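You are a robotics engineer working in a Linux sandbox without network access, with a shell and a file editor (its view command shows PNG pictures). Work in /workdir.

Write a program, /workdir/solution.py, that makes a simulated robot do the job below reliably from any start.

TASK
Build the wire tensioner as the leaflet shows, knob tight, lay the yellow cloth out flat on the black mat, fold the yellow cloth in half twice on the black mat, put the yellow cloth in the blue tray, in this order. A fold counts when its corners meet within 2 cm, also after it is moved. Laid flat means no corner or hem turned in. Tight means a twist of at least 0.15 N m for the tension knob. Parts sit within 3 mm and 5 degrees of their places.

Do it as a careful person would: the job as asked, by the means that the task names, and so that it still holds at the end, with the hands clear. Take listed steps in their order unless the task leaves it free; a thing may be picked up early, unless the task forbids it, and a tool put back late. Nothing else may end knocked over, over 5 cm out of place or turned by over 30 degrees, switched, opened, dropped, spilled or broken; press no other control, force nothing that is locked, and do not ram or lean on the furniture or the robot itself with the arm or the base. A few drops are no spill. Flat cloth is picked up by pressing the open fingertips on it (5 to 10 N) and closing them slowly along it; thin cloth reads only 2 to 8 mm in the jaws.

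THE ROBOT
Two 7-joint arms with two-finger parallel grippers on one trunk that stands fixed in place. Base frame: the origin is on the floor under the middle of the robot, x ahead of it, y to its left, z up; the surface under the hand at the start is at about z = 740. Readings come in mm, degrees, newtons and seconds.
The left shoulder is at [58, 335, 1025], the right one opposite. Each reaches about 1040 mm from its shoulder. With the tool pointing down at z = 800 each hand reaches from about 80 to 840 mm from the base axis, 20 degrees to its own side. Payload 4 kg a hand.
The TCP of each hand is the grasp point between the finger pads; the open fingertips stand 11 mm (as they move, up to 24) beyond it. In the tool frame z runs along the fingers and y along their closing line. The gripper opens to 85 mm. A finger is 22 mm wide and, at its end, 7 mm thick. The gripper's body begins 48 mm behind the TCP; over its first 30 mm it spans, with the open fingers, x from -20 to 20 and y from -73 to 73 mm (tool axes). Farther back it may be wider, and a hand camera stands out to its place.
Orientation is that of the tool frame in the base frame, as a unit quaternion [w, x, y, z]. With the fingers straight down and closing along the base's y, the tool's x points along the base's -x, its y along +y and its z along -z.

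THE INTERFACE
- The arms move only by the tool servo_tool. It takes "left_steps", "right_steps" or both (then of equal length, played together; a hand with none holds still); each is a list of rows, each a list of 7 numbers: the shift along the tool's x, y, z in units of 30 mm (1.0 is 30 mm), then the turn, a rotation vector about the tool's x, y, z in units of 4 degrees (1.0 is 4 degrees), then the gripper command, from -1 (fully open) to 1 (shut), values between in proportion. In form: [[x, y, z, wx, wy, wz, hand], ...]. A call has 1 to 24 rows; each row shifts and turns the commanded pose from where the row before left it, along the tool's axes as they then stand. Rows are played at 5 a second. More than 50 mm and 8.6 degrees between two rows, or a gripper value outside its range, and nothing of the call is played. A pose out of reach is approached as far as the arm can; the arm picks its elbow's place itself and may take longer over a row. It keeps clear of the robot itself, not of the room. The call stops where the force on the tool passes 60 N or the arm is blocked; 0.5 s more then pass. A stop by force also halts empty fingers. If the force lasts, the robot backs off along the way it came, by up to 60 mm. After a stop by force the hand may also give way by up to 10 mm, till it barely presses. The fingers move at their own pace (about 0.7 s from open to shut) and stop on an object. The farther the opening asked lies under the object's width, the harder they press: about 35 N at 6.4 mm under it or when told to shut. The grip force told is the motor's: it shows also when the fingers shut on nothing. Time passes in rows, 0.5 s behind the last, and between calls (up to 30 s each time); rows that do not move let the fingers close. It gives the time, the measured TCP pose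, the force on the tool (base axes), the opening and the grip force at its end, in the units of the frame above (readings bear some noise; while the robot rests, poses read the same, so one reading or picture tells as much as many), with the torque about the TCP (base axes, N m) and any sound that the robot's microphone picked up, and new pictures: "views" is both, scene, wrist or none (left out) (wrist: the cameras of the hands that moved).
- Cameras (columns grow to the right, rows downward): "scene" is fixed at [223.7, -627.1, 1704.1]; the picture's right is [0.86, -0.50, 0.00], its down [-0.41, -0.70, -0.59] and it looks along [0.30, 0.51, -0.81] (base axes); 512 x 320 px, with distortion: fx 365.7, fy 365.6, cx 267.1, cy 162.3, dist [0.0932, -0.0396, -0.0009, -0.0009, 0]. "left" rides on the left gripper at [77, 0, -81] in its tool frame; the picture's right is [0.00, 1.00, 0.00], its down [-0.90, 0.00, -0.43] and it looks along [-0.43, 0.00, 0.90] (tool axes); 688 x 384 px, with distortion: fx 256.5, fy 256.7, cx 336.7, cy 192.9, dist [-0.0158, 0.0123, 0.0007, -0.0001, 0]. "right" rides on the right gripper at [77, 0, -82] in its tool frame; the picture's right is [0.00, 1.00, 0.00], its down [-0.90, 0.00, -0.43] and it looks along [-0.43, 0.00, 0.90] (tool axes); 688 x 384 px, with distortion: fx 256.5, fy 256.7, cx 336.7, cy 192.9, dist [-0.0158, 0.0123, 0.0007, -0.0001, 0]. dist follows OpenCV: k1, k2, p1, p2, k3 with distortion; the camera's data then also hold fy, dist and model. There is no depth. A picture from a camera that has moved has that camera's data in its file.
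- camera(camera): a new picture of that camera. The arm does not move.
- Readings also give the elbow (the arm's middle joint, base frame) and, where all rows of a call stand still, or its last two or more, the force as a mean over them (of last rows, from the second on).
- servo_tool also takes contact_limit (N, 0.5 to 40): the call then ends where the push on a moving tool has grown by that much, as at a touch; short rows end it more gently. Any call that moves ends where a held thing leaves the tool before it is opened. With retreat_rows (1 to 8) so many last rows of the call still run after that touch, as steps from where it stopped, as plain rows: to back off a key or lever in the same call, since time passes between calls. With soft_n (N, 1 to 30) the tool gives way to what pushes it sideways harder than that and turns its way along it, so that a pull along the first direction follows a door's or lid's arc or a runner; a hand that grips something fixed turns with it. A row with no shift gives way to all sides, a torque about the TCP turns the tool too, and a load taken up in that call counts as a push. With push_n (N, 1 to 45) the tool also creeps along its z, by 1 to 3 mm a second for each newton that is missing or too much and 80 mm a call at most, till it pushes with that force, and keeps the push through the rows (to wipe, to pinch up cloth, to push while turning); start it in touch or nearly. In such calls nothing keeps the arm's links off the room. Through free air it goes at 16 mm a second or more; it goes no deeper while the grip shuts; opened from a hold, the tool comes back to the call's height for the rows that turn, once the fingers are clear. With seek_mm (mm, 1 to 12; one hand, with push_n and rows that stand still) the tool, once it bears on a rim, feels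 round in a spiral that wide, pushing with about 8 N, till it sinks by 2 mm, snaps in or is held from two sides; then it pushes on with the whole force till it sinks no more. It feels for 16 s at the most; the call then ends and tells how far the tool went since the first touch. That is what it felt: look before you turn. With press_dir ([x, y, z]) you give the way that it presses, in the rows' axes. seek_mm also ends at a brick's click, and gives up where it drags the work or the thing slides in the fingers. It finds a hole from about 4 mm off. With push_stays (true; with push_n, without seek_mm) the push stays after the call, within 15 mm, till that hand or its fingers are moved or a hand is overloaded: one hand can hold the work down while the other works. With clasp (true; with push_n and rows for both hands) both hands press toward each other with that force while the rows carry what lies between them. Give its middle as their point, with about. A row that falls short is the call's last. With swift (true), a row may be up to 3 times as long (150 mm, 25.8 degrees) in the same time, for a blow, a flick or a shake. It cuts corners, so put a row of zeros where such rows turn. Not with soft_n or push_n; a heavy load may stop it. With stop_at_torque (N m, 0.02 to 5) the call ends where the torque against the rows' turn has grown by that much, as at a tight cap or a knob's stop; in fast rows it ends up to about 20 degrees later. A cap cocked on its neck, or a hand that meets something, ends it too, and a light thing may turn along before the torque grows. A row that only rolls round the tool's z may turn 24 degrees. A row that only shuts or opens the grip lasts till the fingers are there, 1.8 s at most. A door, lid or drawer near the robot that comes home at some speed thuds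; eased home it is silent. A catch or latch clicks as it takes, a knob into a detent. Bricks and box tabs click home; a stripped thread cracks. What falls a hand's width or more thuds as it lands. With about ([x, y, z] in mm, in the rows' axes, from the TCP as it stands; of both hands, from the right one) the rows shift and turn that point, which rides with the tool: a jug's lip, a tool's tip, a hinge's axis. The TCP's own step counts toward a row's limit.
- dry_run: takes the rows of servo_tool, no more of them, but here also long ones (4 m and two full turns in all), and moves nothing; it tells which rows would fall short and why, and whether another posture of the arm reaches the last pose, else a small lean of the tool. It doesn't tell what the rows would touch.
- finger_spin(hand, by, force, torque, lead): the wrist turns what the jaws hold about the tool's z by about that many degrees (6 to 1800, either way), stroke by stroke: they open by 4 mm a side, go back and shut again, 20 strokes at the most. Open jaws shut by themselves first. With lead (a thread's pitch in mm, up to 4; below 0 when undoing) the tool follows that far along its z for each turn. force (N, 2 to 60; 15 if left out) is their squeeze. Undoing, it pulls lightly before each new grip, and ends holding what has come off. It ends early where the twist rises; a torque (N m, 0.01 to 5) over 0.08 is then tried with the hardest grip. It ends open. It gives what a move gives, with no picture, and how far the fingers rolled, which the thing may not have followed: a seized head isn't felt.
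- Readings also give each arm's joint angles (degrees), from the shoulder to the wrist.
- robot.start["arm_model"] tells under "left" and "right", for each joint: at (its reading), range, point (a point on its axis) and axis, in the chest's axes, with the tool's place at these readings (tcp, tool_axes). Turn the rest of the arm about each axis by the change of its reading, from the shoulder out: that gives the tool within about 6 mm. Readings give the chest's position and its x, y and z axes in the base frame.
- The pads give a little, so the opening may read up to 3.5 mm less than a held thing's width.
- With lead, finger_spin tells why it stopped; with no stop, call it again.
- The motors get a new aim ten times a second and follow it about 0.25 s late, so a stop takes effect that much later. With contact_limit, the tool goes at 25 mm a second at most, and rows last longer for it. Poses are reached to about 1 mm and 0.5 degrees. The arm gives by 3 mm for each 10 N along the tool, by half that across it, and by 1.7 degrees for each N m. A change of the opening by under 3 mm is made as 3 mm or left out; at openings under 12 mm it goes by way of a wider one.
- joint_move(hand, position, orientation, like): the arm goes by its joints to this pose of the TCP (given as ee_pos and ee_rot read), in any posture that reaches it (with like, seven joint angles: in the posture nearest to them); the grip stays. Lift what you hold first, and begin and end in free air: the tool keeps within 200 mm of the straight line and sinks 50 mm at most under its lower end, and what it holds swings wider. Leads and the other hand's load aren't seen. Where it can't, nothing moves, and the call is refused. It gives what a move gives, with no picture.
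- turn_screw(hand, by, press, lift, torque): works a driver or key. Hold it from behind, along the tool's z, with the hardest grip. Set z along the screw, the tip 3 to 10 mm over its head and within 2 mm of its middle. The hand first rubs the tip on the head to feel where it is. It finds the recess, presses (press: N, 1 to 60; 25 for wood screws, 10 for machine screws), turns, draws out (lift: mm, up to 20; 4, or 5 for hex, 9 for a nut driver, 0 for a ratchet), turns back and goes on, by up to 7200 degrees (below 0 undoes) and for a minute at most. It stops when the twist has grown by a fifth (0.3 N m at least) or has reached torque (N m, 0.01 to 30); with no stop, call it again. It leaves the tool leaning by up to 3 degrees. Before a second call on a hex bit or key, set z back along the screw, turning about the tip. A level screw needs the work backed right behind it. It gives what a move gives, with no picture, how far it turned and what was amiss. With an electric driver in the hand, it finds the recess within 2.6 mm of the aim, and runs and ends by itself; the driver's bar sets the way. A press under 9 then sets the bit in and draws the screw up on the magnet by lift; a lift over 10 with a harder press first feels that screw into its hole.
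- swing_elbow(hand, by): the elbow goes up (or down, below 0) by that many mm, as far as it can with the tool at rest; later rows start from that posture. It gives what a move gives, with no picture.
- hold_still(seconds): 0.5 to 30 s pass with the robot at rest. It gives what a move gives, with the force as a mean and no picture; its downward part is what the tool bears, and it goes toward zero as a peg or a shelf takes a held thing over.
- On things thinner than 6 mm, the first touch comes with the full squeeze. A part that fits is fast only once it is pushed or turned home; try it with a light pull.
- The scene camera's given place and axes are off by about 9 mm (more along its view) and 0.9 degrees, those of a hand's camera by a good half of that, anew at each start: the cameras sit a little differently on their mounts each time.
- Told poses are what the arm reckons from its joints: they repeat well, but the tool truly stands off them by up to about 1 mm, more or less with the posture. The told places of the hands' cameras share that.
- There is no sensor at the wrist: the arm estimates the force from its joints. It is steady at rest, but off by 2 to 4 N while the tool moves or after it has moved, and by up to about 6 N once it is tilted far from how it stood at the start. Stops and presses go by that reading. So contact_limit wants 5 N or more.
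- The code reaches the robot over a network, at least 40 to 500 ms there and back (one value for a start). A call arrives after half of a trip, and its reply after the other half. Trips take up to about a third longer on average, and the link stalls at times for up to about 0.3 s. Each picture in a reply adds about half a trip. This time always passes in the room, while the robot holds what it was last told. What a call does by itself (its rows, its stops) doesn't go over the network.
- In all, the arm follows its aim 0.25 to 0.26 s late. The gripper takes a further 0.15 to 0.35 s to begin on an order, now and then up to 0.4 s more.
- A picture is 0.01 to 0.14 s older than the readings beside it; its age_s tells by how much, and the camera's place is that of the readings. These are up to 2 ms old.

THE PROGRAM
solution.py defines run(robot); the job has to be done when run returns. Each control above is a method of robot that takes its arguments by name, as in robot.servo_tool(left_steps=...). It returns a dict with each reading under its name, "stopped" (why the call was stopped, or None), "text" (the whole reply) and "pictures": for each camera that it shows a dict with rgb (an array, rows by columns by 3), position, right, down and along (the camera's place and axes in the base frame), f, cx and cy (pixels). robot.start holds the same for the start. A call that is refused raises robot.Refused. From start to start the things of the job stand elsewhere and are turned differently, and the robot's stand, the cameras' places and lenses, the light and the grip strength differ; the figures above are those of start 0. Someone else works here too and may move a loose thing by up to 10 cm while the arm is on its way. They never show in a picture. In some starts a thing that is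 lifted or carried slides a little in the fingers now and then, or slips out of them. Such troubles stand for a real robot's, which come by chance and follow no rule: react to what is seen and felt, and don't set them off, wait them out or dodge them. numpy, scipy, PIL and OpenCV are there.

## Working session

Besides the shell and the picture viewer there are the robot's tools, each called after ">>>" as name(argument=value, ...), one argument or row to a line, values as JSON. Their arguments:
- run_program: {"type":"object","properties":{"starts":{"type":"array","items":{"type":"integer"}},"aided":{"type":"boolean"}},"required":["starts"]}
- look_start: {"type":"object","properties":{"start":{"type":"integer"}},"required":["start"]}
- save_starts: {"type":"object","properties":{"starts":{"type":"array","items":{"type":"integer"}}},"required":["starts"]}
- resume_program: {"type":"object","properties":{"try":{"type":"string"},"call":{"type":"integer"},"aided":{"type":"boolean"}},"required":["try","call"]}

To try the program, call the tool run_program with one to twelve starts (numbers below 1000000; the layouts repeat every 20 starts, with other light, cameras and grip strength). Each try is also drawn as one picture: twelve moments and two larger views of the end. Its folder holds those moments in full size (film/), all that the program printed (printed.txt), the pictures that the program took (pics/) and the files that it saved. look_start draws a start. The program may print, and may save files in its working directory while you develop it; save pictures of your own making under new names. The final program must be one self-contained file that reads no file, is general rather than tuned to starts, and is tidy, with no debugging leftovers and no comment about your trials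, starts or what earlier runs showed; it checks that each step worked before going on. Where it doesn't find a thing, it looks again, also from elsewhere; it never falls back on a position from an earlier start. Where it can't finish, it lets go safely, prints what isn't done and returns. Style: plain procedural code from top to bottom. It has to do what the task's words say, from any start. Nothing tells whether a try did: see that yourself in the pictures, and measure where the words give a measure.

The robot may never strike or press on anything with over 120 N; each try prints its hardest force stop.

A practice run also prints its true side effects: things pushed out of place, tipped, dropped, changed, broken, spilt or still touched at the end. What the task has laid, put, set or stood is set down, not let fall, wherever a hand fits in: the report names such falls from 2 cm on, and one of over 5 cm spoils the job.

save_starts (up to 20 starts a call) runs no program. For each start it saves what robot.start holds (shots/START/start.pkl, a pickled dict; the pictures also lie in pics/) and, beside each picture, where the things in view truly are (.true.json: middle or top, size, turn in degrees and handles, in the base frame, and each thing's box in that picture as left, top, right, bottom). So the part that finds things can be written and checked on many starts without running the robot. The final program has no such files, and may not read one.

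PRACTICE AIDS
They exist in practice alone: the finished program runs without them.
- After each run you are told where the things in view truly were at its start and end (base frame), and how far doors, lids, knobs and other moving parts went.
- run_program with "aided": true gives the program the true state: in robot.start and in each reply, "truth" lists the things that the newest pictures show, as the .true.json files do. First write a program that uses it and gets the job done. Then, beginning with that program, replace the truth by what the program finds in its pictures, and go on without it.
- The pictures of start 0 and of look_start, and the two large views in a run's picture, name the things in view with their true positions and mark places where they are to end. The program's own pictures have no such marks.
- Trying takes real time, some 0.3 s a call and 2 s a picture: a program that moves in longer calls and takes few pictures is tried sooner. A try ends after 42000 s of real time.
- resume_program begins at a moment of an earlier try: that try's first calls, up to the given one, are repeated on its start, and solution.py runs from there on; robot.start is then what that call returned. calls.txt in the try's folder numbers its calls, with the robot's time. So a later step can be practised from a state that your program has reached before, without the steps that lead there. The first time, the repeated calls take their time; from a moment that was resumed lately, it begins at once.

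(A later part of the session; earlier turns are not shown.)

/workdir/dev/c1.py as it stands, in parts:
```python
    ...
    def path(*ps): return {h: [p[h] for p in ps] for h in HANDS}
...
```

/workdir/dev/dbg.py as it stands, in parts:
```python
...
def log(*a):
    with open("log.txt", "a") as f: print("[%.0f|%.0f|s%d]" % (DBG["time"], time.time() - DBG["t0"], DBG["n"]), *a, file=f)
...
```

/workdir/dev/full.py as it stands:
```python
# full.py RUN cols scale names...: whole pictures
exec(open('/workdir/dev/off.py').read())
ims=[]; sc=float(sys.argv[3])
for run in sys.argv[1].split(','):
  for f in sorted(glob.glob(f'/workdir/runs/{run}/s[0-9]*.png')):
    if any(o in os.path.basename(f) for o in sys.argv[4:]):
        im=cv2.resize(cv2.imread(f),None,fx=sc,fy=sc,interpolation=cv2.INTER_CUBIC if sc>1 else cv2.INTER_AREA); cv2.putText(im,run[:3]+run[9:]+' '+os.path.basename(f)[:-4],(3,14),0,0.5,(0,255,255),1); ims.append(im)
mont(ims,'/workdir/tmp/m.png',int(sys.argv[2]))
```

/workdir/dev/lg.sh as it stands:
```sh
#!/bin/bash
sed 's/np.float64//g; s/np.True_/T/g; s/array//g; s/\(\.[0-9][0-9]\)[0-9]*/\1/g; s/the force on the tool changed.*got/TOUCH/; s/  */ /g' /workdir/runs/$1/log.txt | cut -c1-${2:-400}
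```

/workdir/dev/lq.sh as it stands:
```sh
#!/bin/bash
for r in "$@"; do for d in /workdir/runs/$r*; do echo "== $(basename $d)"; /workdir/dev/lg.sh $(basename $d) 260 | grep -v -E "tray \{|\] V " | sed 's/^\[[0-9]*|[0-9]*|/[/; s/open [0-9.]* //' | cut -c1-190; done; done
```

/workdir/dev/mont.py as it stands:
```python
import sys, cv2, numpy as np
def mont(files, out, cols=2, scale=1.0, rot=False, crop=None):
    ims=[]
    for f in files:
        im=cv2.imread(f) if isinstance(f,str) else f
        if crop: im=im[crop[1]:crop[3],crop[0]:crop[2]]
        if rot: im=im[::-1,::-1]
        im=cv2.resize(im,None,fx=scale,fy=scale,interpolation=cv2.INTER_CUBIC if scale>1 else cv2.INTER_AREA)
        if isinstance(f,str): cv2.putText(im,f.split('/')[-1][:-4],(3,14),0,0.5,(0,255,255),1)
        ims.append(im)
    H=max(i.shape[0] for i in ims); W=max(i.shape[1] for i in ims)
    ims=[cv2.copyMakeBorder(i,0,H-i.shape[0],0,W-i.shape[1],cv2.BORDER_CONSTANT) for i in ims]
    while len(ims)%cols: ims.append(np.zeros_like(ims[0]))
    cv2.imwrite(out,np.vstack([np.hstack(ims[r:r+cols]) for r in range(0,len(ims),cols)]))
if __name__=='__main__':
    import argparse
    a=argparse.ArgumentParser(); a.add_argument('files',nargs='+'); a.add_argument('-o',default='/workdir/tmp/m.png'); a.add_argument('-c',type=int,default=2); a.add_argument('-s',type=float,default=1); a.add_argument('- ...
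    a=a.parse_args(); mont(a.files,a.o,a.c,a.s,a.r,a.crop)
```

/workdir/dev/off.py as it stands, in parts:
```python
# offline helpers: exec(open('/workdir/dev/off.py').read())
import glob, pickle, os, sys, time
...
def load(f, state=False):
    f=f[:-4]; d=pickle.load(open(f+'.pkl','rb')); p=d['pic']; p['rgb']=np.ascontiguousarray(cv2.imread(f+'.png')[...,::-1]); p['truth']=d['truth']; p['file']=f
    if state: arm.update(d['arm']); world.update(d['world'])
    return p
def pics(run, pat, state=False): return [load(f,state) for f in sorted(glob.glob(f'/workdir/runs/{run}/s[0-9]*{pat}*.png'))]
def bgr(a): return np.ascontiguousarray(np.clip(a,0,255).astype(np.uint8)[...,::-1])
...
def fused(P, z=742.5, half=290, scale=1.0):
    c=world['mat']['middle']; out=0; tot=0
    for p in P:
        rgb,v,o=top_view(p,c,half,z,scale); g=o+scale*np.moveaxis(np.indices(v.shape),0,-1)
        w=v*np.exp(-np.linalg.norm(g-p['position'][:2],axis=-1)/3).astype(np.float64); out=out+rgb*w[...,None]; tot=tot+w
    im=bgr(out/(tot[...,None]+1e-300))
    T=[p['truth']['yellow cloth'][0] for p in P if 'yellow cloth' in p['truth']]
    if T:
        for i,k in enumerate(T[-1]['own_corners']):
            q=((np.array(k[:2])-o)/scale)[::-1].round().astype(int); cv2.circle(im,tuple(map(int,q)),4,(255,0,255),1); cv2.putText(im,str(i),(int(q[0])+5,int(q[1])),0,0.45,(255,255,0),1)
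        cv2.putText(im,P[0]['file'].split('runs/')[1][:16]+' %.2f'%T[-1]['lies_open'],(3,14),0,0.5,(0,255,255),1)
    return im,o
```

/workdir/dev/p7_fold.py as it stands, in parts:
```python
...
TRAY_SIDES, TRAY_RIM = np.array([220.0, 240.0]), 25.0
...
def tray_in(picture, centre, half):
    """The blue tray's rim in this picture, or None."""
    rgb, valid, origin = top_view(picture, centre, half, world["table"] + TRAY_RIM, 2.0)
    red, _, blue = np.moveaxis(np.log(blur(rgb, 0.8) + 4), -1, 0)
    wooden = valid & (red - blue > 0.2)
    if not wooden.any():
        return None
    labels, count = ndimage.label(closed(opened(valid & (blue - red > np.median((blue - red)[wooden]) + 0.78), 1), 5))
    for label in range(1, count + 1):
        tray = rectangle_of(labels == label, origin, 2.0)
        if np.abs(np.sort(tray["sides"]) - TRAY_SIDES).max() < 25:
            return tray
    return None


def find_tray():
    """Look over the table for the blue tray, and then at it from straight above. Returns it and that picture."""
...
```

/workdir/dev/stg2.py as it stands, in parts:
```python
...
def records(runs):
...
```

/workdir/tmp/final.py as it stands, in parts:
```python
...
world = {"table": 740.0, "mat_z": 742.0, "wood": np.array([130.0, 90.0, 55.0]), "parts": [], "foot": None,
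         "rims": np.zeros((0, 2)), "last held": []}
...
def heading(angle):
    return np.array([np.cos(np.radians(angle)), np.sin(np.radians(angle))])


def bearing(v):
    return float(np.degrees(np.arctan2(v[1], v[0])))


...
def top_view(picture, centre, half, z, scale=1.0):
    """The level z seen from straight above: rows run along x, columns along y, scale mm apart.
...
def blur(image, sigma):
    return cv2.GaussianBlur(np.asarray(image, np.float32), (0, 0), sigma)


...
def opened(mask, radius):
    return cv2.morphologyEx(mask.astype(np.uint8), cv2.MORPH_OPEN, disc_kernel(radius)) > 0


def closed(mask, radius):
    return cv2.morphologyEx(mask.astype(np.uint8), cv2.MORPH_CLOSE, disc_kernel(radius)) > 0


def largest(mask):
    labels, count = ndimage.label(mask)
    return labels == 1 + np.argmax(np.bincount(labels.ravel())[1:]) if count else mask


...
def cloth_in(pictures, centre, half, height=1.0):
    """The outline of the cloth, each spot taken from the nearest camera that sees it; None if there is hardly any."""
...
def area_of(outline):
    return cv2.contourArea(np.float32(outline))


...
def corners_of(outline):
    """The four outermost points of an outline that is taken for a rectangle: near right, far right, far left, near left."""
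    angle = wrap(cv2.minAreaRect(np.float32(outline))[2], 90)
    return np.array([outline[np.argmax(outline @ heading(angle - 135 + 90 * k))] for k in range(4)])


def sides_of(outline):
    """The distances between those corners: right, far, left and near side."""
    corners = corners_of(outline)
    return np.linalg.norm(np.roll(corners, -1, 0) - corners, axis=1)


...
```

```bash
cd /workdir/dev; cat p3*.py p4*.py
```

```text
# ---------------------------------------------------------------- seeing the tensioner's parts

PARTS = {
    "pressure disc": {"radius": 19.0, "height": 8.0, "hole": 4.5, "squeeze": 38.0},
    "felt pad": {"radius": 17.0, "height": 10.0, "hole": 4.2, "squeeze": 7.0},
    "buffer sleeve": {"radius": 11.0, "height": 22.0, "hole": 4.3, "squeeze": 5.0},
    "thrust collar": {"radius": 13.0, "height": 9.0, "hole": 4.5, "squeeze": 26.0},
    "tension knob": {"radius": 16.5, "height": 16.0, "hole": 3.8, "squeeze": 33.0},
}
LEAFLET_ORDER = ["pressure disc", "felt pad", "felt pad", "pressure disc", "buffer sleeve", "thrust collar"]
KNOB = "tension knob"
HOLE_RADIUS = 4.7
PLATE_SIDES = np.array([100.0, 80.0])
PLATE_HEIGHT, HUB_HEIGHT, STUD_HEIGHT = 12.0, 22.0, 103.0
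HUB_RADIUS, STUD_RADIUS = 22.0, 3.7
PALM_ROOM = 46.0
THREAD_START, THREAD_PITCH = 6.6, 1.25


def edge_field(rgb, valid, sigma):
    """Each pixel's edge as a complex number: twice the edge's bearing, and a length near 1 for any clear edge."""
    tones = blur(np.log(rgb + 12), sigma)
    down, across = np.gradient(tones, axis=(0, 1))
    field = ((down + 1j * across) ** 2).sum(-1)
    return field / (np.abs(field) + 0.002) * ndimage.binary_erosion(valid, iterations=2)


def ring_response(field, radius):
    """How fully a circle of this radius, round each pixel, runs along edges."""
    span = np.arange(-int(radius) - 3, int(radius) + 4)
    offset = span[:, None] + 1j * span[None, :]
    weight = np.exp(-0.5 * ((np.abs(offset) - radius) / 0.8) ** 2)
    kernel = weight / weight.sum() * np.exp(2j * np.angle(offset))
    return sum(cv2.filter2D(np.float32(part(field)), -1, np.float32(part(kernel))) for part in (np.real, np.imag))


def kind_by_colour(colour, wood):
    """The parts that can have this colour, judged against the wooden top in the same light."""
    red, green, blue = np.log((colour + 4) / (wood + 4))
    warmth, yellowness = red - green, green - blue
    if warmth > 0.3:
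        return ["buffer sleeve"]
    if yellowness > 0.0 and green > -0.3:
        return ["thrust collar"]
    if green > 0.2:
        return ["felt pad", "thrust collar", "pressure disc"] if yellowness > -0.26 else ["pressure disc", "felt pad"]
    if warmth > -0.1:
        return []
    return ["tension knob", "pressure disc"] if green > -0.3 else ["tension knob"]


def wood_colour(rgb, valid):
    warm = valid & (np.log((rgb[..., 0] + 4) / (rgb[..., 2] + 4)) > 0.4)
    if warm.sum() > 1500:
        world["wood"] = np.median(rgb[warm], axis=0)
    return world["wood"]


def is_paper(rgb):
    return rgb[..., 2] > 1.9 * world["wood"][2]


def printed(picture, xy, radius):
    """Whether what is seen at this place is a drawing on the leaflet: it has paper round it."""
    ring = project(picture, with_z(xy[:2] + radius * heading(np.arange(0, 360, 5)).T, world["table"]))
    valid = sample(clear_of_fingers(picture), ring) > 0.99
    return (is_paper(sample(picture["rgb"], ring)) & valid).sum() > 0.45 * valid.sum()


def fit_circle(picture, centre, radius, play, radius_play, normal=(0.0, 0.0, 1.0)):
    """The circle near a given one that runs best along edges in the picture: its centre, its radius and how well (0 to 1)."""
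    first = unit(np.cross([0.0, 1.0, 0.0], normal))
    plane = np.array([first, np.cross(normal, first)])
    spokes = heading(np.arange(0, 360, 5)).T
    span = min(1.5 * play + radius_play + 1, radius - 0.5)
    radii = radius + np.arange(-span, 1.5 * play + radius_play + 1, 0.1)
    pixels = project(picture, centre + (spokes @ plane)[:, None] * radii[None, :, None])
    tones = sample(np.log(picture["rgb"].astype(np.float32) + 12), pixels)
    edges = np.linalg.norm(ndimage.gaussian_filter1d(tones, 3, axis=1, order=1, mode="nearest"), axis=-1)
    edges /= edges.max(1, keepdims=True) + 0.002
    best, coarse = np.array([0.0, 0.0, radius]), 0.5
    for reach, stride in (([play, play, radius_play], coarse), ([coarse, coarse, min(coarse, radius_play)], 0.1)):
        grid = np.meshgrid(*[b + np.arange(-r, r + stride / 2, stride) for b, r in zip(best, reach)])
        tries = np.stack(grid, -1).reshape(-1, 3)
        along = tries[:, :2] @ spokes.T
        hits = along + np.sqrt(np.maximum(tries[:, 2:] ** 2 - (tries[:, :2] ** 2).sum(1)[:, None] + along ** 2, 0))
        index = np.clip(np.round((hits - radii[0]) / 0.1).astype(int), 0, len(radii) - 1)
        scores = edges[np.arange(len(spokes)), index].mean(1)
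        best = tries[scores.argmax()]
    return centre + best[:2] @ plane, best[2], float(scores.max())


def surface_under(xy):
    return world["mat_z"] if within_rectangle(xy, world["mat"]) > 0 else world["table"]


def on_plate(xy):
    return world["foot"] is not None and within_rectangle(xy, world["foot"]) > 0


def parts_in(picture, centre, half):
    """The parts that lie flat near a place in this picture, the clearest first."""
    found = []
    for kind, shape in PARTS.items():
        rgb, valid, origin = top_view(picture, centre, half, world["table"] + shape["height"])
        field = edge_field(rgb, valid, 0.8)
        rim, hole = ring_response(field, shape["radius"]), ring_response(field, HOLE_RADIUS)
        score = 0.6 * rim + 0.4 * hole
        wood = wood_colour(rgb, valid)
        for spot in np.argwhere((score > 0.62) & (hole > 0.5) & (score == ndimage.maximum_filter(score, 15))):
            face = spot + (shape["radius"] + HOLE_RADIUS) / 2 * heading(np.arange(0, 360, 15)).T
            kinds = kind_by_colour(np.median(sample(rgb, face[:, ::-1]), axis=0), wood)
            if kind in kinds and not printed(picture, origin + spot, 42):
                top = with_z(origin + spot, surface_under(origin + spot) + shape["height"])
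                raised = on_level(picture, project(picture, top), top[2] + PLATE_HEIGHT)[0]
                top = raised if on_plate(raised) else top
                top, radius, _ = fit_circle(picture, top, shape["radius"], 2.0, 2.5)
                doubt = 0.15 * abs(radius - shape["radius"]) + 0.04 * kinds.index(kind)
                found.append({"kind": kind, "top": top, "radius": radius, "score": float(score[tuple(spot)]) - doubt})
    return distinct([part for part in found if part["score"] > 0.45])


def distinct(parts):
    kept = []
    for part in sorted(parts, key=lambda part: -part["score"]):
        if all(distance(part["top"], other["top"]) > 20 for other in kept):
            kept.append(part)
    return kept


def green_in(picture, centre, half):
    """Where a top view at the height of the foot's plate is green, and the place of its first pixel."""
    rgb, valid, origin = top_view(picture, centre, half, world["table"] + PLATE_HEIGHT)
    red, green, blue = np.moveaxis(np.log((blur(rgb, 1.0) + 4) / (wood_colour(rgb, valid) + 4)), -1, 0)
    return opened(valid & (green - red > 0.37) & (2 * green - red - blue > 0.12), 2), origin


def foot_in(picture, centre, half):
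    """The green plate of the tensioner's foot in this picture, or None.

    Its yaw is that of its long side. What is missing of it is taken to lie beyond the picture's near edge."""
    green, origin = green_in(picture, centre, half)
    labels, count = ndimage.label(green)
    for label in range(1, count + 1):
        region = labels == label
        if not 4000 < region.sum() < 9500:
            continue
        plate = rectangle_of(region, origin, 1.0)
        if plate["sides"][1] > plate["sides"][0]:
            plate.update(sides=plate["sides"][::-1], yaw=plate["yaw"] + 90)
        missing = PLATE_SIDES - plate["sides"]
        if -12 < missing.min() and missing.max() < 16 and not printed(picture, plate["middle"], 75):
            axes = np.array([heading(plate["yaw"]), heading(plate["yaw"] + 90)])
            back = np.maximum(missing - 2, 0) / 2 * (axes @ heading(picture["pose"][3]))
            return dict(plate, middle=plate["middle"] - back @ axes, sides=PLATE_SIDES)
    return None


# ---------------------------------------------------------------- building the tensioner

def over_stud():
    """The TCP height at which a held part clears the stud."""
    return world["table"] + STUD_HEIGHT + 42


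def remember(picture, centre, half):
    """Update the lists of loose parts and the foot's place from a picture."""
    world["foot"] = foot_in(picture, centre, half) or world["foot"]
    seen = parts_in(picture, centre, half)
    if world["foot"]:
        seen = [part for part in seen if distance(part["top"], world["foot"]["middle"]) > 30]
    world["parts"] = distinct(seen + world["parts"])
    return seen


def search_table(wide):
    """Look over the table beside the mat for the foot and the loose parts; if wide, over the mat and farther out too."""
    spots = [(-90, -250), (90, -250), (90, -430), (-90, -430)]
    if wide:
        spots = [(0, 100), (0, -80)] + spots[:3] + [(60, -580), (-120, -580)] + spots[3:]
    world["parts"], tall = [], []
    arm["right"]["grip"] = -1.0
    for spot in spots:
        xy = world["mat"]["middle"] + spot
        travel("right", viewing_pose(xy, world["table"] + 330, -90, 15), over_stud() + 60, step=48, within=15)
        picture = shoot("right")
        remember(picture, xy + (0, -60), 300)
        rgb, valid, origin = top_view(picture, xy + (200, 0), 240, world["table"], 4.0)
        pale = valid & is_paper(rgb) & (rgb[..., 0] > rgb[..., 2])
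        tall.append(origin + 4.0 * np.argwhere(opened(closed(pale, 3), 9))[::5])
    tall = np.vstack(tall)
    world["leaflet"] = tall[tall[:, 0] > world["mat"]["middle"][0] + 100]
    log("search", [(p["kind"], p["top"][:2].round().tolist(), round(p["score"], 2)) for p in world["parts"]], world["foot"], len(world["leaflet"]))


def room_for_hand(xy, yaw, gap, low_things, tall_things):
    """The least distance from the fingers to low things, and from the hand's body and camera to tall ones."""
    room = 40.0
    shapes = [(low_things, (0, 0), (11, gap / 2 + 9)), (tall_things, (0, 0), (22, gap / 2 + 38)),
              (tall_things, (0, 0), (42, 42)), (tall_things, (-65, 0), (35, 25))]
    for things, middle, half_sides in shapes:
        for points, radius in things:
            if len(points):
                offsets = np.atleast_2d(points)[:, :2] - xy[:2]
                local = np.column_stack([offsets @ heading(yaw), offsets @ heading(yaw + 90)]) - middle
                beyond = np.abs(local) - half_sides
                outside = np.linalg.norm(np.maximum(beyond, 0), axis=1) + np.minimum(beyond.max(1), 0)
                room = min(room, outside.min() - radius)
    return room


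def plate_points():
    foot = world["foot"]
    along, across = heading(foot["yaw"]), heading(foot["yaw"] + 90)
    return [foot["middle"] + a * along + b * across for a in np.linspace(-50, 50, 7) for b in np.linspace(-40, 40, 6)]


def foot_obstacles():
    """The foot's plate, and its stud and the two places where its eyelet may stand."""
    middle, along = world["foot"]["middle"], heading(world["foot"]["yaw"])
    return [(plate_points(), 2)], [([middle], 8), ([middle + 42 * along, middle - 42 * along], 0)]


def picking_yaw(part, gap):
    """The yaw that leaves the most room round the hand at this part; of equally good ones, one that needs little turning."""
    low, tall = foot_obstacles()
    if on_plate(part["top"]):
        low = [([world["foot"]["middle"]], HUB_RADIUS)]
    low += [([other["top"]], other["radius"]) for other in world["parts"] if distance(other["top"], part["top"]) > 15]
    tall.append((world["leaflet"], -25))
    target = stacking_yaw()
    return max(wrist_yaws("right", part["top"], 0.0, 10.0),
               key=lambda yaw: min(room_for_hand(part["top"], yaw, gap, low, tall), 18) - 0.02 * abs(yaw - target))


def stacking_yaw():
    """A yaw that keeps the fingers off the foot's eyelet and the camera off the leaflet."""
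    foot = world["foot"]
    options = [(yaw, off) for off in (-25, 0, 25) for yaw in wrist_yaws("right", foot["middle"], foot["yaw"] + off)]
    return max(options, key=lambda o: min(room_for_hand(foot["middle"], o[0], 55, [], [(world["leaflet"], -25)]), 25)
               - 0.05 * abs(o[0] + 80) - 0.15 * abs(o[1]))[0]


def inspect_part(part, gap):
    """Look at a part from straight above. Returns it as now seen, with the yaw to take it at, or None if it is gone."""
    for _ in range(3):
        yaw = picking_yaw(part, gap)
        travel("right", viewing_pose(part["top"][:2] - 10 * heading(yaw), over_stud() + 81, yaw), over_stud())
        world["parts"] = [other for other in world["parts"] if distance(other["top"], part["top"]) > 25]
        seen = [other for other in remember(shoot("right"), part["top"], 150) if other["kind"] == part["kind"]]
        if not seen:
            return None
        before, part = part, min(seen, key=lambda other: distance(other["top"], part["top"]))
        if distance(part["top"], before["top"]) < 15:
            return dict(part, yaw=yaw)
    return None


def holding(kind):
    """Whether the right hand presses on something as wide as this part."""
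    shape = PARTS[kind]
    return -min(shape["squeeze"] - 1, 6) < arm["right"]["gap"] - 2 * shape["radius"] < 3 and arm["right"]["squeeze"] > 2


def rim_seen(picture, kind, top):
    """Whether the picture shows the rim of such a part round this point."""
    log("rim", kind, *fit_circle(picture, top, PARTS[kind]["radius"], 2.0, 0.0)[::2])
    return fit_circle(picture, top, PARTS[kind]["radius"], 2.0, 0.0)[2] > 0.52


def shift_in_hand(picture, kind, top):
    """How far from this point of the tool frame a picture shows the middle of the held part's top, by its rim and its hole."""
    shape, axes, tcp = PARTS[kind], axes_of(picture["pose"]), picture["pose"][:3]
    bevel = tcp + axes @ (top + [0, 0, 0.9])
    rgb, valid, origin = top_view(picture, bevel, 30, bevel[2], 0.5)
    field = edge_field(rgb, np.ones_like(valid), 1.2)
    field /= np.abs(field) + 0.3
    score = ring_response(field, 2 * shape["radius"]) + ring_response(field, 2 * shape["hole"])
    shifts = (with_z(origin + 0.5 * np.moveaxis(np.indices(score.shape), 0, -1), bevel[2]) - bevel) @ axes
    score *= (np.abs(shifts[..., 0]) < 9) & (np.abs(shifts[..., 1]) < 2.5)
    log("in hand", top, shifts[np.unravel_index(score.argmax(), score.shape)], score.max(), arm["right"]["gap"])
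    return shifts[np.unravel_index(score.argmax(), score.shape)] * [1, 1, 0] * (score.max() > 0.7)


def take_part(part, gap):
    """Grip a part low down by its rim and lift it.

    Returns how it is held (where its top's middle should lie in the tool frame, and how far from there it is seen), or None."""
    kind, shape = part["kind"], PARTS[part["kind"]]
    floor = part["top"][2] - shape["height"]
    grasp = pose_at(part["top"], floor + 1.5 + tip_reach(2 * shape["radius"] - 2), part["yaw"])
    travel("right", pose_at(grasp, grasp[2] + shape["height"] + 6, grasp[3]), over_stud(), within=1.5)
    held = None
    if rim_seen(shoot("right"), kind, part["top"]):
        lower("right", grasp, 5, 9)
        if arm["right"]["pose"][2] < grasp[2] + 2.5:
            set_jaws({"right": 2 * shape["radius"] - shape["squeeze"]})
            pose = arm["right"]["pose"]
            log("gripped", kind, arm["right"]["gap"], arm["right"]["squeeze"], pose - grasp, arm["right"]["force"])
            top = axes_of(pose).T @ (part["top"] - pose[:3]) * [1, 0, 1]
            held = {"top": top, "shift": shift_in_hand(shoot("right"), kind, top)}
    if held and holding(kind):
        go("right", at_height("right", grasp[2] + 12), step=12, within=8)
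    else:
        set_jaws({"right": gap})
    go("right", at_height("right", over_stud()))
    return held if holding(kind) else None


def fetch(kind):
    """Find a part of this kind and pick it up. Returns how it is held."""
    gap = 2 * PARTS[kind]["radius"] + 16
    searches = 0
    for _ in range(10):
        known = [part for part in world["parts"] if part["kind"] == kind]
        if not known:
            if searches == 2:
                break
            search_table(wide=searches > 0)
            searches += 1
            continue
        arm["right"]["grip"] = grip_for(gap)
        part = inspect_part(known[0], gap)
        held = take_part(part, gap) if part else None
        if held:
            world["parts"] = [other for other in world["parts"] if distance(other["top"], part["top"]) > 15]
            return held
    raise Trouble("the %s could not be found and picked up" % kind)


def set_aside(kind):
    """Set the held part down on the mat, to be taken afresh from there."""
    shape, spot, yaw = PARTS[kind], world["mat"]["middle"] - (0, 60), arm["right"]["pose"][3]
    travel("right", pose_at(spot, world["mat_z"] + 45, yaw), over_stud())
    lower("right", pose_at(spot, world["mat_z"] + tip_reach(arm["right"]["gap"]) + 1, yaw), 4, 7)
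    set_jaws({"right": 2 * shape["radius"] + 16})
    log("SET ASIDE", kind)
    world["parts"].insert(0, {"kind": kind, "top": with_z(spot, world["mat_z"] + shape["height"]), "radius": shape["radius"], "score": 1})


def stud_in(picture):
    """Keep the stud's top and direction from a picture taken straight above it. Returns whether it was seen."""
    foot = world["foot"]
    under = [surface_under(point) for point in plate_points()]
    floor = np.mean([np.mean(under), np.max(under)])
    base, _, sure = fit_circle(picture, with_z(foot["middle"], floor + HUB_HEIGHT), HUB_RADIUS, 3.0, 0.0)
    base = base if sure > 0.5 else with_z(foot["middle"], base[2])
    fits = [fit_circle(picture, with_z(base[:2] + shift, floor + STUD_HEIGHT), STUD_RADIUS, 1.5, 0.5)
            for shift in [np.zeros(2), *(2.8 * heading(np.arange(0, 360, 60)).T)]]
    top, _, quality = max(fits, key=lambda fit: fit[2])
    log("stud", foot["middle"], base, sure, top, quality, np.ptp(under))
    world["stud"] = top
    world["axis"] = unit(top - base) if np.ptp(under) else np.array([0.0, 0.0, 1.0])
    return quality > 0.55


def locate_stud():
    """Look at the stud from straight above. Returns the picture, or None if it is not found."""
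    for offset in (14, 14, 8, 18, 3, 11):
        aim, yaw = world["foot"]["middle"], stacking_yaw()
        travel("right", viewing_pose(aim - offset * heading(yaw), over_stud() + 81, yaw), over_stud())
        picture = shoot("right")
        foot = foot_in(picture, aim, 190)
        if foot is None:
            go("right", viewing_pose(aim - 40 * heading(yaw), world["table"] + 340, yaw, 10), within=15)
            world["foot"] = foot_in(shoot("right"), aim, 260) or world["foot"]
            continue
        world["foot"] = foot
        if distance(foot["middle"], aim) < 9 and stud_in(picture):
            return picture
    return None


def foot_in_place(picture):
    """Whether what this picture shows of the foot's plate lies where the plate was last seen."""
    green, origin = green_in(picture, world["foot"]["middle"], 130)
    depths = within_rectangle(origin + np.argwhere(largest(green)), world["foot"])
    log("in place", len(depths), (depths < -3).sum())
    return len(depths) > 1500 and np.mean(depths < -4) < 0.02


def pose_on_stud(point, depth, yaw):
    """The pose, with the tool along the stud, that puts a point of the tool frame this far down the stud's axis."""
    axis = world["axis"]
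    pose = pose_at((0, 0), 0, yaw, lean_toward(-axis, np.degrees(np.arccos(min(axis[2], 1.0)))))
    pose[:3] = world["stud"] - depth * axis - axes_of(pose) @ point
    return pose


def depth_on_stud(point):
    pose = arm["right"]["pose"]
    return float((world["stud"] - pose[:3] - axes_of(pose) @ point) @ world["axis"])


def bring_over_stud(kind, held):
    """Hold the part just over the stud. Returns the middle of its underside in the tool frame, or None if it has slid or is lost."""
    under = held["top"] + held["shift"] / 2 + [0, 0, PARTS[kind]["height"]]
    for _ in range(4):
        picture = locate_stud() if holding(kind) else None
        if picture is None or not holding(kind):
            return None
        yaw = picture["pose"][3]
        go("right", pose_on_stud(under, -14, yaw), pose_on_stud(under, -6, yaw), within=0.7)
        picture = shoot("right")
        if not holding(kind) or distance(shift_in_hand(picture, kind, held["top"]), held["shift"]) > 1.7:
            return None
        if foot_in_place(picture):
            go("right", pose_on_stud(under, -4, yaw), within=0.6)
            return under
    return None


def thread_on(kind, held, seat):
    """Slide the held part down the stud, whose top stands seat above the stack, till it rests there or the palm is near.

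    Returns whether it has come so far."""
    under = bring_over_stud(kind, held)
    if under is None:
        return False
    yaw = arm["right"]["pose"][3]
    touched = lower("right", pose_on_stud(under, min(8, seat - 1.5), yaw), 2, 6)
    log("enter", touched, depth_on_stud(under), arm["right"]["force"])
    if touched and holding(kind) and depth_on_stud(under) < 4:
        hold("right", 5, push_n=8, seek_mm=4)
        log("seek", depth_on_stud(under))
        under[:2] = (axes_of(arm["right"]["pose"]).T @ (world["stud"] - arm["right"]["pose"][:3]))[:2]
    if depth_on_stud(under) < 4 or not holding(kind):
        return False
    goal = min(seat + 1.5, PALM_ROOM + under[2])
    lower("right", pose_on_stud(under, goal, yaw), 5, 14)
    log("down", depth_on_stud(under), seat, arm["right"]["force"])
    return depth_on_stud(under) > max(goal - 8, 4.5)


def on_stack(kind, seat):
    """Let go, rise and see whether such a part now lies on the stack."""
    set_jaws({"right": 2 * PARTS[kind]["radius"] + 14})
    go("right", at_height("right", over_stud()))
    top = world["stud"] - (seat - PARTS[kind]["height"]) * world["axis"]
    for turn in (0, 180):
        yaw = wrist_yaws("right", top, arm["right"]["pose"][3] + turn, 360)[:1] or [arm["right"]["pose"][3]]
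        go("right", pose_at(top, over_stud(), yaw[0]))
        if rim_seen(shoot("right"), kind, top):
            return True
    return False


def stroke_left():
    """How far the right wrist can still turn clockwise."""
    return arm["right"]["pose"][3] - middle_yaw("right", arm["right"]["pose"]) + 125


def turn_knob(angle, step, **options):
    """Turn the held knob, pressing on it so that the foot stays put. Returns whether it met a twist, and how far it went."""
    before = arm["right"]["pose"][3]
    stopped = roll("right", angle, step, push_n=10, **options)
    world["knob turned"] += before - arm["right"]["pose"][3]
    log("stroke", bool(stopped), round(before - arm["right"]["pose"][3]), round(world["knob turned"]), arm["right"]["pose"][:3], arm["right"]["force"], arm["right"]["torque"][2])
    return bool(stopped), before - arm["right"]["pose"][3]


def stack_part(kind, seat):
    """Put a part of this kind on the stud, whose top stands seat above where the part comes to rest."""
    for _ in range(8):
        world["knob turned"] = 0.0
        if not thread_on(kind, fetch(kind), seat):
            go("right", at_height("right", over_stud()))
            if holding(kind):
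                set_aside(kind)
                continue
        elif kind == KNOB and holding(kind):
            turn_knob(np.clip(stroke_left(), 24, 240), 12, stop_at_torque=0.45)
        if on_stack(kind, seat) or (locate_stud() and on_stack(kind, seat)):
            return
    raise Trouble("the %s is not on the stud" % kind)


def grip_knob(seat):
    """Take the knob afresh where it now stands on the stud, the wrist wound back for a full stroke. Returns the hand's height."""
    depth = min(THREAD_START + THREAD_PITCH * world["knob turned"] / 360, seat)
    under = np.array([0.0, 0.0, tip_reach(31) + 0.5])
    yaw = middle_yaw("right", world["stud"]) + 115
    set_jaws({"right": 2 * PARTS[KNOB]["radius"] + 14})
    if yaw - arm["right"]["pose"][3] > 10:
        roll("right", arm["right"]["pose"][3] - yaw, 23)
    pose = pose_on_stud(under, depth, yaw)
    go("right", pose_at(pose, arm["right"]["pose"][2], yaw, pose[4:]), within=1.5)
    lower("right", pose, 5, 9)
    set_jaws({"right": 0})
    log("knob", arm["right"]["pose"] - pose, arm["right"]["gap"], arm["right"]["force"], arm["right"]["torque"][2])
    if not holding(KNOB):
        set_jaws({"right": 2 * PARTS[KNOB]["radius"] + 14})
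        raise Trouble("the knob could not be gripped on the stud")
    return arm["right"]["pose"][2]


def tighten_knob(seat):
    """Screw the knob down till it clearly resists with more than the twist asked for.

    The wrist feels that twist; where the grip is too weak to give it, the fingers slip round the knob and sink down it."""
    full_travel = 360 * (seat - THREAD_START) / THREAD_PITCH
    met, signs, level = False, 0, grip_knob(seat)
    for _ in range(90):
        near_seat = world["knob turned"] > full_travel - 300
        if world["knob turned"] > full_travel + 720:
            break
        if stroke_left() < 55:
            level = grip_knob(seat)
        if met and near_seat:
            met, went = turn_knob(24, 3, stop_at_torque=0.3)
            seated = met and went < 12
        else:
            met = turn_knob(min(stroke_left() - 25, 72 if near_seat else 240), 12, stop_at_torque=0.3 if near_seat else 0.45)[0]
            seated = False
        slipped = near_seat and arm["right"]["pose"][2] < level - 9
        if seated and not slipped:
            turn_knob(18, 2)
        if seated or slipped:
            loaded = arm["right"]["torque"][2]
            set_jaws({"right": 2 * PARTS[KNOB]["radius"] + 14})
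            twist = loaded - arm["right"]["torque"][2]
            signs += 2 if twist > 0.27 else 1 if twist > 0.18 or slipped else 0
            log("twist", twist, slipped, signs)
            if signs >= 2 and on_stack(KNOB, seat):
                log(DBG["truth"].get(KNOB), DBG["truth"].get("tensioner foot"))
                return
            level = grip_knob(seat)
    raise Trouble("the knob is not tight")


def build_tensioner():
    search_table(wide=False)
    if world["foot"] is None:
        search_table(wide=True)
    if world["foot"] is None or locate_stud() is None:
        raise Trouble("the tensioner's foot was not found")
    seat = STUD_HEIGHT - HUB_HEIGHT
    for kind in LEAFLET_ORDER:
        stack_part(kind, seat)
        seat -= PARTS[kind]["height"]
    stack_part(KNOB, THREAD_START)
    tighten_knob(seat)
    park("right")
```

```bash
cd /workdir/dev; ./lg.sh 101_start80 170 | sed 's/^\[[0-9]*|[0-9]*|/[/' | sed -n '/gripped/,/s42/p' | head -32; python3 full.py 101_start80 2 0.8 s060 s061
```

```text
[s21] gripped pressure disc 37.9 33.7 [-0.3 0.6 0.3 0.4 -0.1 0.1] [-1.7 -2.8 0.9]
[s22] in hand [-0.6 0. 16.9] [ 1.1 -0.1 0. ] 1.42 37.9
[s23] stud [ 398.7 -181.4] [ 398.1 -182.5 762.9] 0.52 [ 399. -182. 843.9] 0.89 2.0
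[s23] !! heard:thud stopped in row 3 (right hand): the held thing left the tool; the commanded pose is now the measured one
[s25] rim pressure disc [ 398.1 -180.6 770.9] 0.44
[s26] rim pressure disc [ 399.2 -183.5 770.9] 0.37
[s27] stud [ 398.8 -181.4] [ 398.1 -182.3 762.9] 0.52 [ 399. -181.8 843.9] 0.93 2.0
[s28] rim pressure disc [ 398.6 -180.5 770.9] 0.42
[s29] rim pressure disc [ 399.4 -183. 770.9] 0.34
[s31] rim pressure disc [ 633.5 -407.7 747.9] 0.92
[s31] gripped pressure disc 37.2 33.7 [ 0.1 -0.1 0.6 0.1 0.3 0.2] [ 0.9 -1.3 1. ]
[s32] in hand [ 0. -0. 17.2] [ 0.6 -0.3 0. ] 1.42 37.2
[s33] stud [ 398.8 -181.9] [ 397.9 -182.6 762.9] 0.52 [ 398.9 -181.9 843.9] 0.93 2.0
[s34] in hand [ 0. -0. 17.2] [ 2.9 -0.6 0. ] 0.98 36.8
[s34] SET ASIDE pressure disc
[s36] rim pressure disc [545. 39.5 749.9] 0.93
[s36] gripped pressure disc 36.8 33.1 [ 0. -0.4 0.4 -0. 0.1 -0.1] [-1.3 -0.5 0.2]
[s37] in hand [ 0.4 0. 17. ] [ 1.1 -0.1 0. ] 1.39 36.8
[s37] !! stopped in row 3 (right hand): the held thing left the tool; the commanded pose is now the measured one
[s39] rim pressure disc [545.9 39. 749.9] 0.94
[s39] gripped pressure disc 36.8 33.8 [-0.3 0. -1. -0. 0.1 0.1] [-1.1 -1.5 -0.5]
[s40] in hand [-0.1 0. 15.6] [ 0.6 -0.3 0. ] 1.37 36.8
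[s41] stud [ 398.7 -181.6] [ 398.7 -181.6 762.9] 0.49 [ 398.6 -182.3 843.9] 0.81 2.0
[s42] in hand [-0.1 0. 15.6] [ 0.6 -0.3 0. ] 1.16 36.8
[s45] gripped felt pad 28.8 6.0 [ 1. 0.1 1.1 -0.2 -0.2 -0.1] [ 0.6 -3.1 0.8]
[s46] in hand [ 0.3 -0. 16.1] [ 0.2 -0.5 0. ] 1.25 28.8
[s47] stud [ 398.8 -181.7] [ 398.8 -181.7 762.9] 0.47 [ 398.9 -181.8 843.9] 0.89 2.0
[s48] in hand [ 0.3 -0. 16.1] [ 0.2 -0.5 0. ] 1.10 28.8
[s48] in place 4483 0
[s48] enter False 7.82 [-0.6 -1.3 0.6]
[s48] down 71.22 73.0 [-0.7 -1.4 0.1]
[s49] rim felt pad [ 399. -181. 780.9] 0.86
```

View /workdir/tmp/m.png

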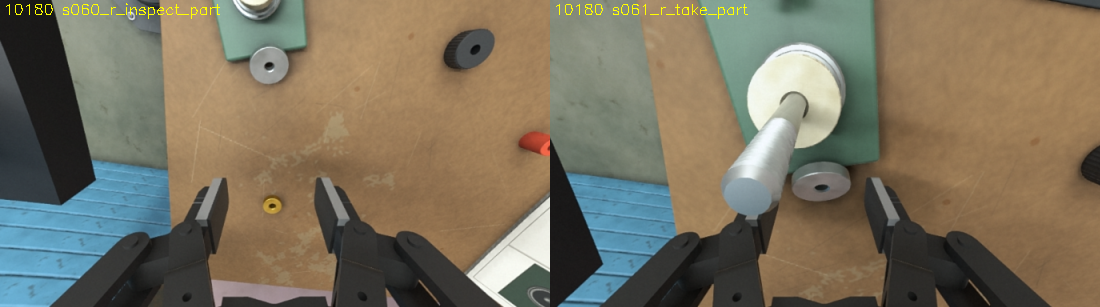

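```bash
cd /workdir/dev; python3 - <<'E'
import glob,re
n=0
for d in sorted(glob.glob('/workdir/runs/*')):
    try: L=open(d+'/log.txt').read().split('\n')
    except: continue
    if not any('gripped' in l for l in L): continue
    n+=1; kind=None; ev=[]
    for l in L:
        m=re.search(r'gripped (\w+ \w+)',l)
        if m: kind=m.group(1)
        if 'BUILT' in l: break
        if 'held thing left' in l: ev.append(kind.split()[1]+('!' if 'thud' in l else ''))
        if 'TROUBLE' in l: ev.append(l.split('TROUBLE')[1])
    if ev: print(d.split('/')[-1],ev)
print(n)
E
```

```text
014_start0 [' the thrust collar could not be brought over the stud']
014_start2 ['disc']
014_start3 ['sleeve']
014_start4 [" the stud of the tensioner's foot was not found"]
014_start8 [' the thrust collar could not be brought over the stud']
014_start9 ['collar!']
015_start13 [' the knob is not tight']
015_start16 ['pad', 'pad']
015_start18 ['disc!']
015_start8 ['pad!', ' the felt pad could not be found and picked up']
076_start64 [' the felt pad could not be brought over the stud', 'pad!']
076_start65 [' the felt pad does not go down the stud']
076_start66 ['disc!', " the stud of the tensioner's foot was not found"]
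076_start73 ['disc', 'pad', 'pad', 'pad', 'pad!']
076_start75 ['disc', ' the tension knob could not be found and picked up']
101_start80 ['disc!', 'disc', ' the pressure disc could not be found and picked up']
59
```

```bash
cd /workdir/dev; cat > tr.py <<'E'
exec(open('/workdir/dev/off.py').read())
from stg2 import records
for r in records(sys.argv[1:]):
    if 'TRAY' not in r: continue
    F=[f for f in sorted(glob.glob('/workdir/runs/%s/s*find_tray.png'%r['run'])) if int(os.path.basename(f)[1:4])<=r['TRAY']['s']]
    b=load(F[-2])['truth']['blue tray'][0]['middle']
    p=load(F[-1],True); t=tray_in(p,p['position'],360); o=cloth_in([p],t['middle'],200,4)
    A=np.array([heading(t['yaw']),heading(t['yaw']+90)]); q=(o-t['middle'])@A.T; c=corners_of(o)
    print(r['run'][-2:],q.min(0).round(),q.max(0).round(),'turn %.0f'%(bearing(c[2]-c[3])-t['yaw']),'sides',sides_of(o).round(),'area %.2f'%(area_of(o)/150/166),'moved',np.subtract(p['truth']['blue tray'][0]['middle'],b)[:2],r['TRAY']['mx'])
E
python3 tr.py 101
```

```text
Traceback (most recent call last):
  File "/workdir/dev/tr.py", line 6, in <module>
    b=load(F[-2])['truth']['blue tray'][0]['middle']
      ~~~~~~~~~~~~~~~~~~~~~~~~~~~~~~~~~~~~^^^^^^^^^^
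KeyError: 'middle'
```

```bash
cd /workdir/dev; python3 -c "
exec(open('/workdir/dev/off.py').read())
p=pics('101_start77','find_tray')[-1]; print(p['truth']['blue tray'][0]); print(p['truth']['yellow cloth'][0])"; sed -i "s/\[0\]\['middle'\]/[0]['centre']/g" tr.py; python3 tr.py 101
```

```text
{'name': 'blue tray', 'centre': [355.0, 356.0, 752.0], 'size': [220.0, 240.0, 25.0], 'yaw': -87.0, 'tilt': 0, 'foot_top_z': [740.0, 765.0]}
{'name': 'yellow cloth', 'centre': [375.0, 365.0, 750.0], 'corners': [[465.0, 310.0, 764.0], [443.0, 456.0, 754.0], [267.0, 413.0, 747.0], [311.0, 273.0, 745.0]], 'top_z': 771.0, 'own_corners': [[326.0, 279.0, 746.0], [327.0, 283.0, 745.0], [318.0, 277.0, 751.0], [311.0, 273.0, 745.0]], 'lies_open': 0.28}
76 [-81. -77.] [101.  98.] turn -1 sides [158. 127. 166. 162.] area 1.00 moved [0. 0.] 36Traceback (most recent call last):
  File "/workdir/dev/tr.py", line 7, in <module>
    p=load(F[-1],True); t=tray_in(p,p['position'],360); o=cloth_in([p],t['middle'],200,4)
                                                                       ~^^^^^^^^^^
TypeError: 'NoneType' object is not subscriptable
```

```bash
cd /workdir/dev; grep -h "\] tray" ../runs/101*/log.txt | sed 's/np.float64//g; s/array//g; s/.*tray again/A/; s/.*tray/T/; s/{.middle.*sides.: (//; s/).*//' | tr '\n' ' '; python3 - <<'E'
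exec(open('/workdir/dev/off.py').read())
ims=[]
for p in pics('101_start76','find_tray',True):
    rgb, valid, origin = top_view(p, p['position'], 360, world["table"] + TRAY_RIM, 2.0)
    red, _, blue = np.moveaxis(np.log(blur(rgb, 0.8) + 4), -1, 0)
    wooden = valid & (red - blue > 0.2); v=blue-red-np.median((blue - red)[wooden])
    print(p['file'][-22:],tray_in(p,p['position'],360)); ims+=[bgr(rgb),bgr(np.repeat(((v>0.78)*120+(v>0.9)*130)[...,None],3,-1))]
mont(ims,'/workdir/tmp/m.png',4)
E
```

```text
T [241.6, 221.5] A [239.1, 234.1] T None T [242.9, 222.4] T [242., 222.] T [241.7, 221.6] A [239.1, 233.1] T [241.5, 222. ] T [240.6, 220.9] A [239.9, 234.5] T [240.7, 220.9] T [241.9, 222. ] A [240.7, 234.4] T None T [242.5, 222.6] T [242.2, 222. ] T [241.7, 221.8] A [240.7, 222.5] T [241.7, 221.6] T [240.7, 221.4] A [233.9, 230.1] T [241.1, 221.7] T [241.9, 221.3] A [239.5, 236.3] T [242.2, 221.2] T [242.5, 221.7] A [241.1, 236.4] T [242.6, 222.1] T [241.2, 221.5] A [240.1, 234.9] T [241.1, 221.3] T [241.5, 221.3] A [239.5, 231.1] T [240.9, 221.3] T [240., 220.] A [238., 232.] T [240., 220.] T [241.7, 221.6] T [241.7, 221.3] A [240.3, 229.5] T [241.3, 221.3] T [241.7, 221.6] A [240.8, 233.2] T [241.2, 221.1] art76/s097_l_find_tray {'middle': array([358.72, 388.01]), 'sides': array([241.6 , 221.66]), 'yaw': -4.398712158203125}
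art76/s109_l_find_tray None
art76/s110_l_find_tray {'middle': array([359.7, 388.1]), 'sides': array([242.83, 222.43]), 'yaw': -4.398712158203125}
art76/s111_l_find_tray {'middle': array([358.5, 387.7]), 'sides': array([241.75, 222.12]), 'yaw': -4.398712158203125}
art76/s160_l_find_tray {'middle': array([357.37, 386.7 ]), 'sides': array([241.6 , 221.56]), 'yaw': -4.184913635253906}
art76/s172_l_find_tray None
```

View /workdir/tmp/m.png

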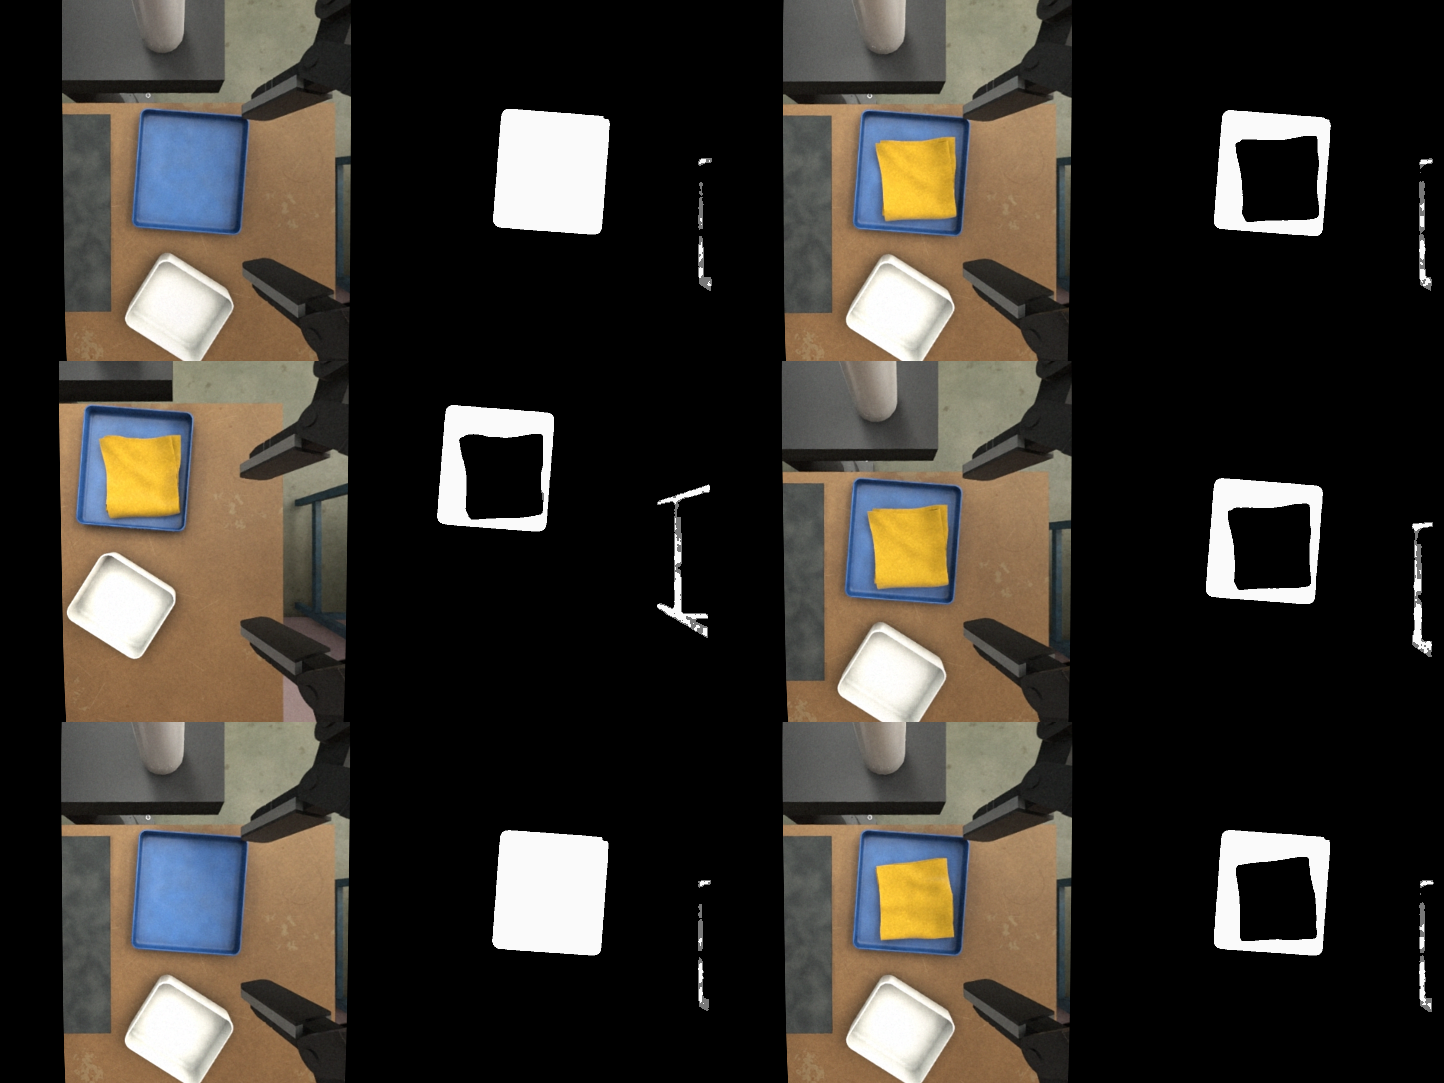

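```bash
cd /workdir/dev; sed -n '/^def rectangle_of/,/^def find_mat/p' p2_survey.py; grep -n "rectangle_of" p*.py | cut -c1-140
```

```text
def rectangle_of(mask, origin, scale):
    """The smallest rectangle round a mask of a top view: middle, sides, and the bearing of its first side (within 45)."""
    middle, sides, angle = cv2.minAreaRect(np.argwhere(mask).astype(np.float32))
    turned = wrap(angle, 90)
    if abs(wrap(angle - turned, 180)) > 45:
        sides = sides[::-1]
    return {"middle": origin + scale * np.array(middle), "sides": scale * (np.array(sides) + 1), "yaw": turned}


def within_rectangle(points, rectangle):
    """How deep the points lie inside a rectangle; below zero outside it."""
    offsets = np.asarray(points, float)[..., :2] - rectangle["middle"]
    along = np.stack([offsets @ heading(rectangle["yaw"]), offsets @ heading(rectangle["yaw"] + 90)], -1)
    return (rectangle["sides"] / 2 - np.abs(along)).min(-1)


def find_mat(pictures):
p2_survey.py:26:def rectangle_of(mask, origin, scale):
p2_survey.py:55:        mat = rectangle_of(region, origin, 2.0)
p3_parts.py:150:        plate = rectangle_of(region, origin, 1.0)
p7_fold.py:218:        tray = rectangle_of(labels == label, origin, 2.0)
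```

```bash
cd /workdir/dev; python3 - <<'E'
exec(open('/workdir/dev/off.py').read())
print(cv2.__version__)
for p in pics('101_start76','find_tray',True)[1::4]:
    rgb, valid, origin = top_view(p, p['position'], 360, world["table"] + TRAY_RIM, 2.0)
    red, _, blue = np.moveaxis(np.log(blur(rgb, 0.8) + 4), -1, 0)
    wooden = valid & (red - blue > 0.2)
    m=largest(closed(opened(valid & (blue - red > np.median((blue - red)[wooden]) + 0.78), 1), 5)); P=np.argwhere(m)
    print(cv2.minAreaRect(np.float32(P)),cv2.minAreaRect(np.int32(P)),cv2.minAreaRect(np.float32(P-P.mean(0))))
    print(len(cv2.convexHull(np.float32(P))),len(cv2.convexHull(np.int32(P))))
E
```

```text
4.12.0
((171.79116821289062, 177.2852783203125), (86.59033203125, 119.7999267578125), 85.60128784179688) ((171.79116821289062, 177.2852783203125), (86.59033203125, 119.7999267578125), 85.60128784179688) ((4.498676300048828, 12.650970458984375), (86.59033203125, 119.7999267578125), 85.60128784179688)
24 24
((169.47482299804688, 176.79718017578125), (86.59440612792969, 119.97146606445312), 86.09950256347656) ((169.47482299804688, 176.79718017578125), (86.59440612792969, 119.97146606445312), 86.09950256347656) ((5.892284393310547, 12.094593048095703), (86.59440612792969, 119.97146606445312), 86.09950256347656)
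23 23
```

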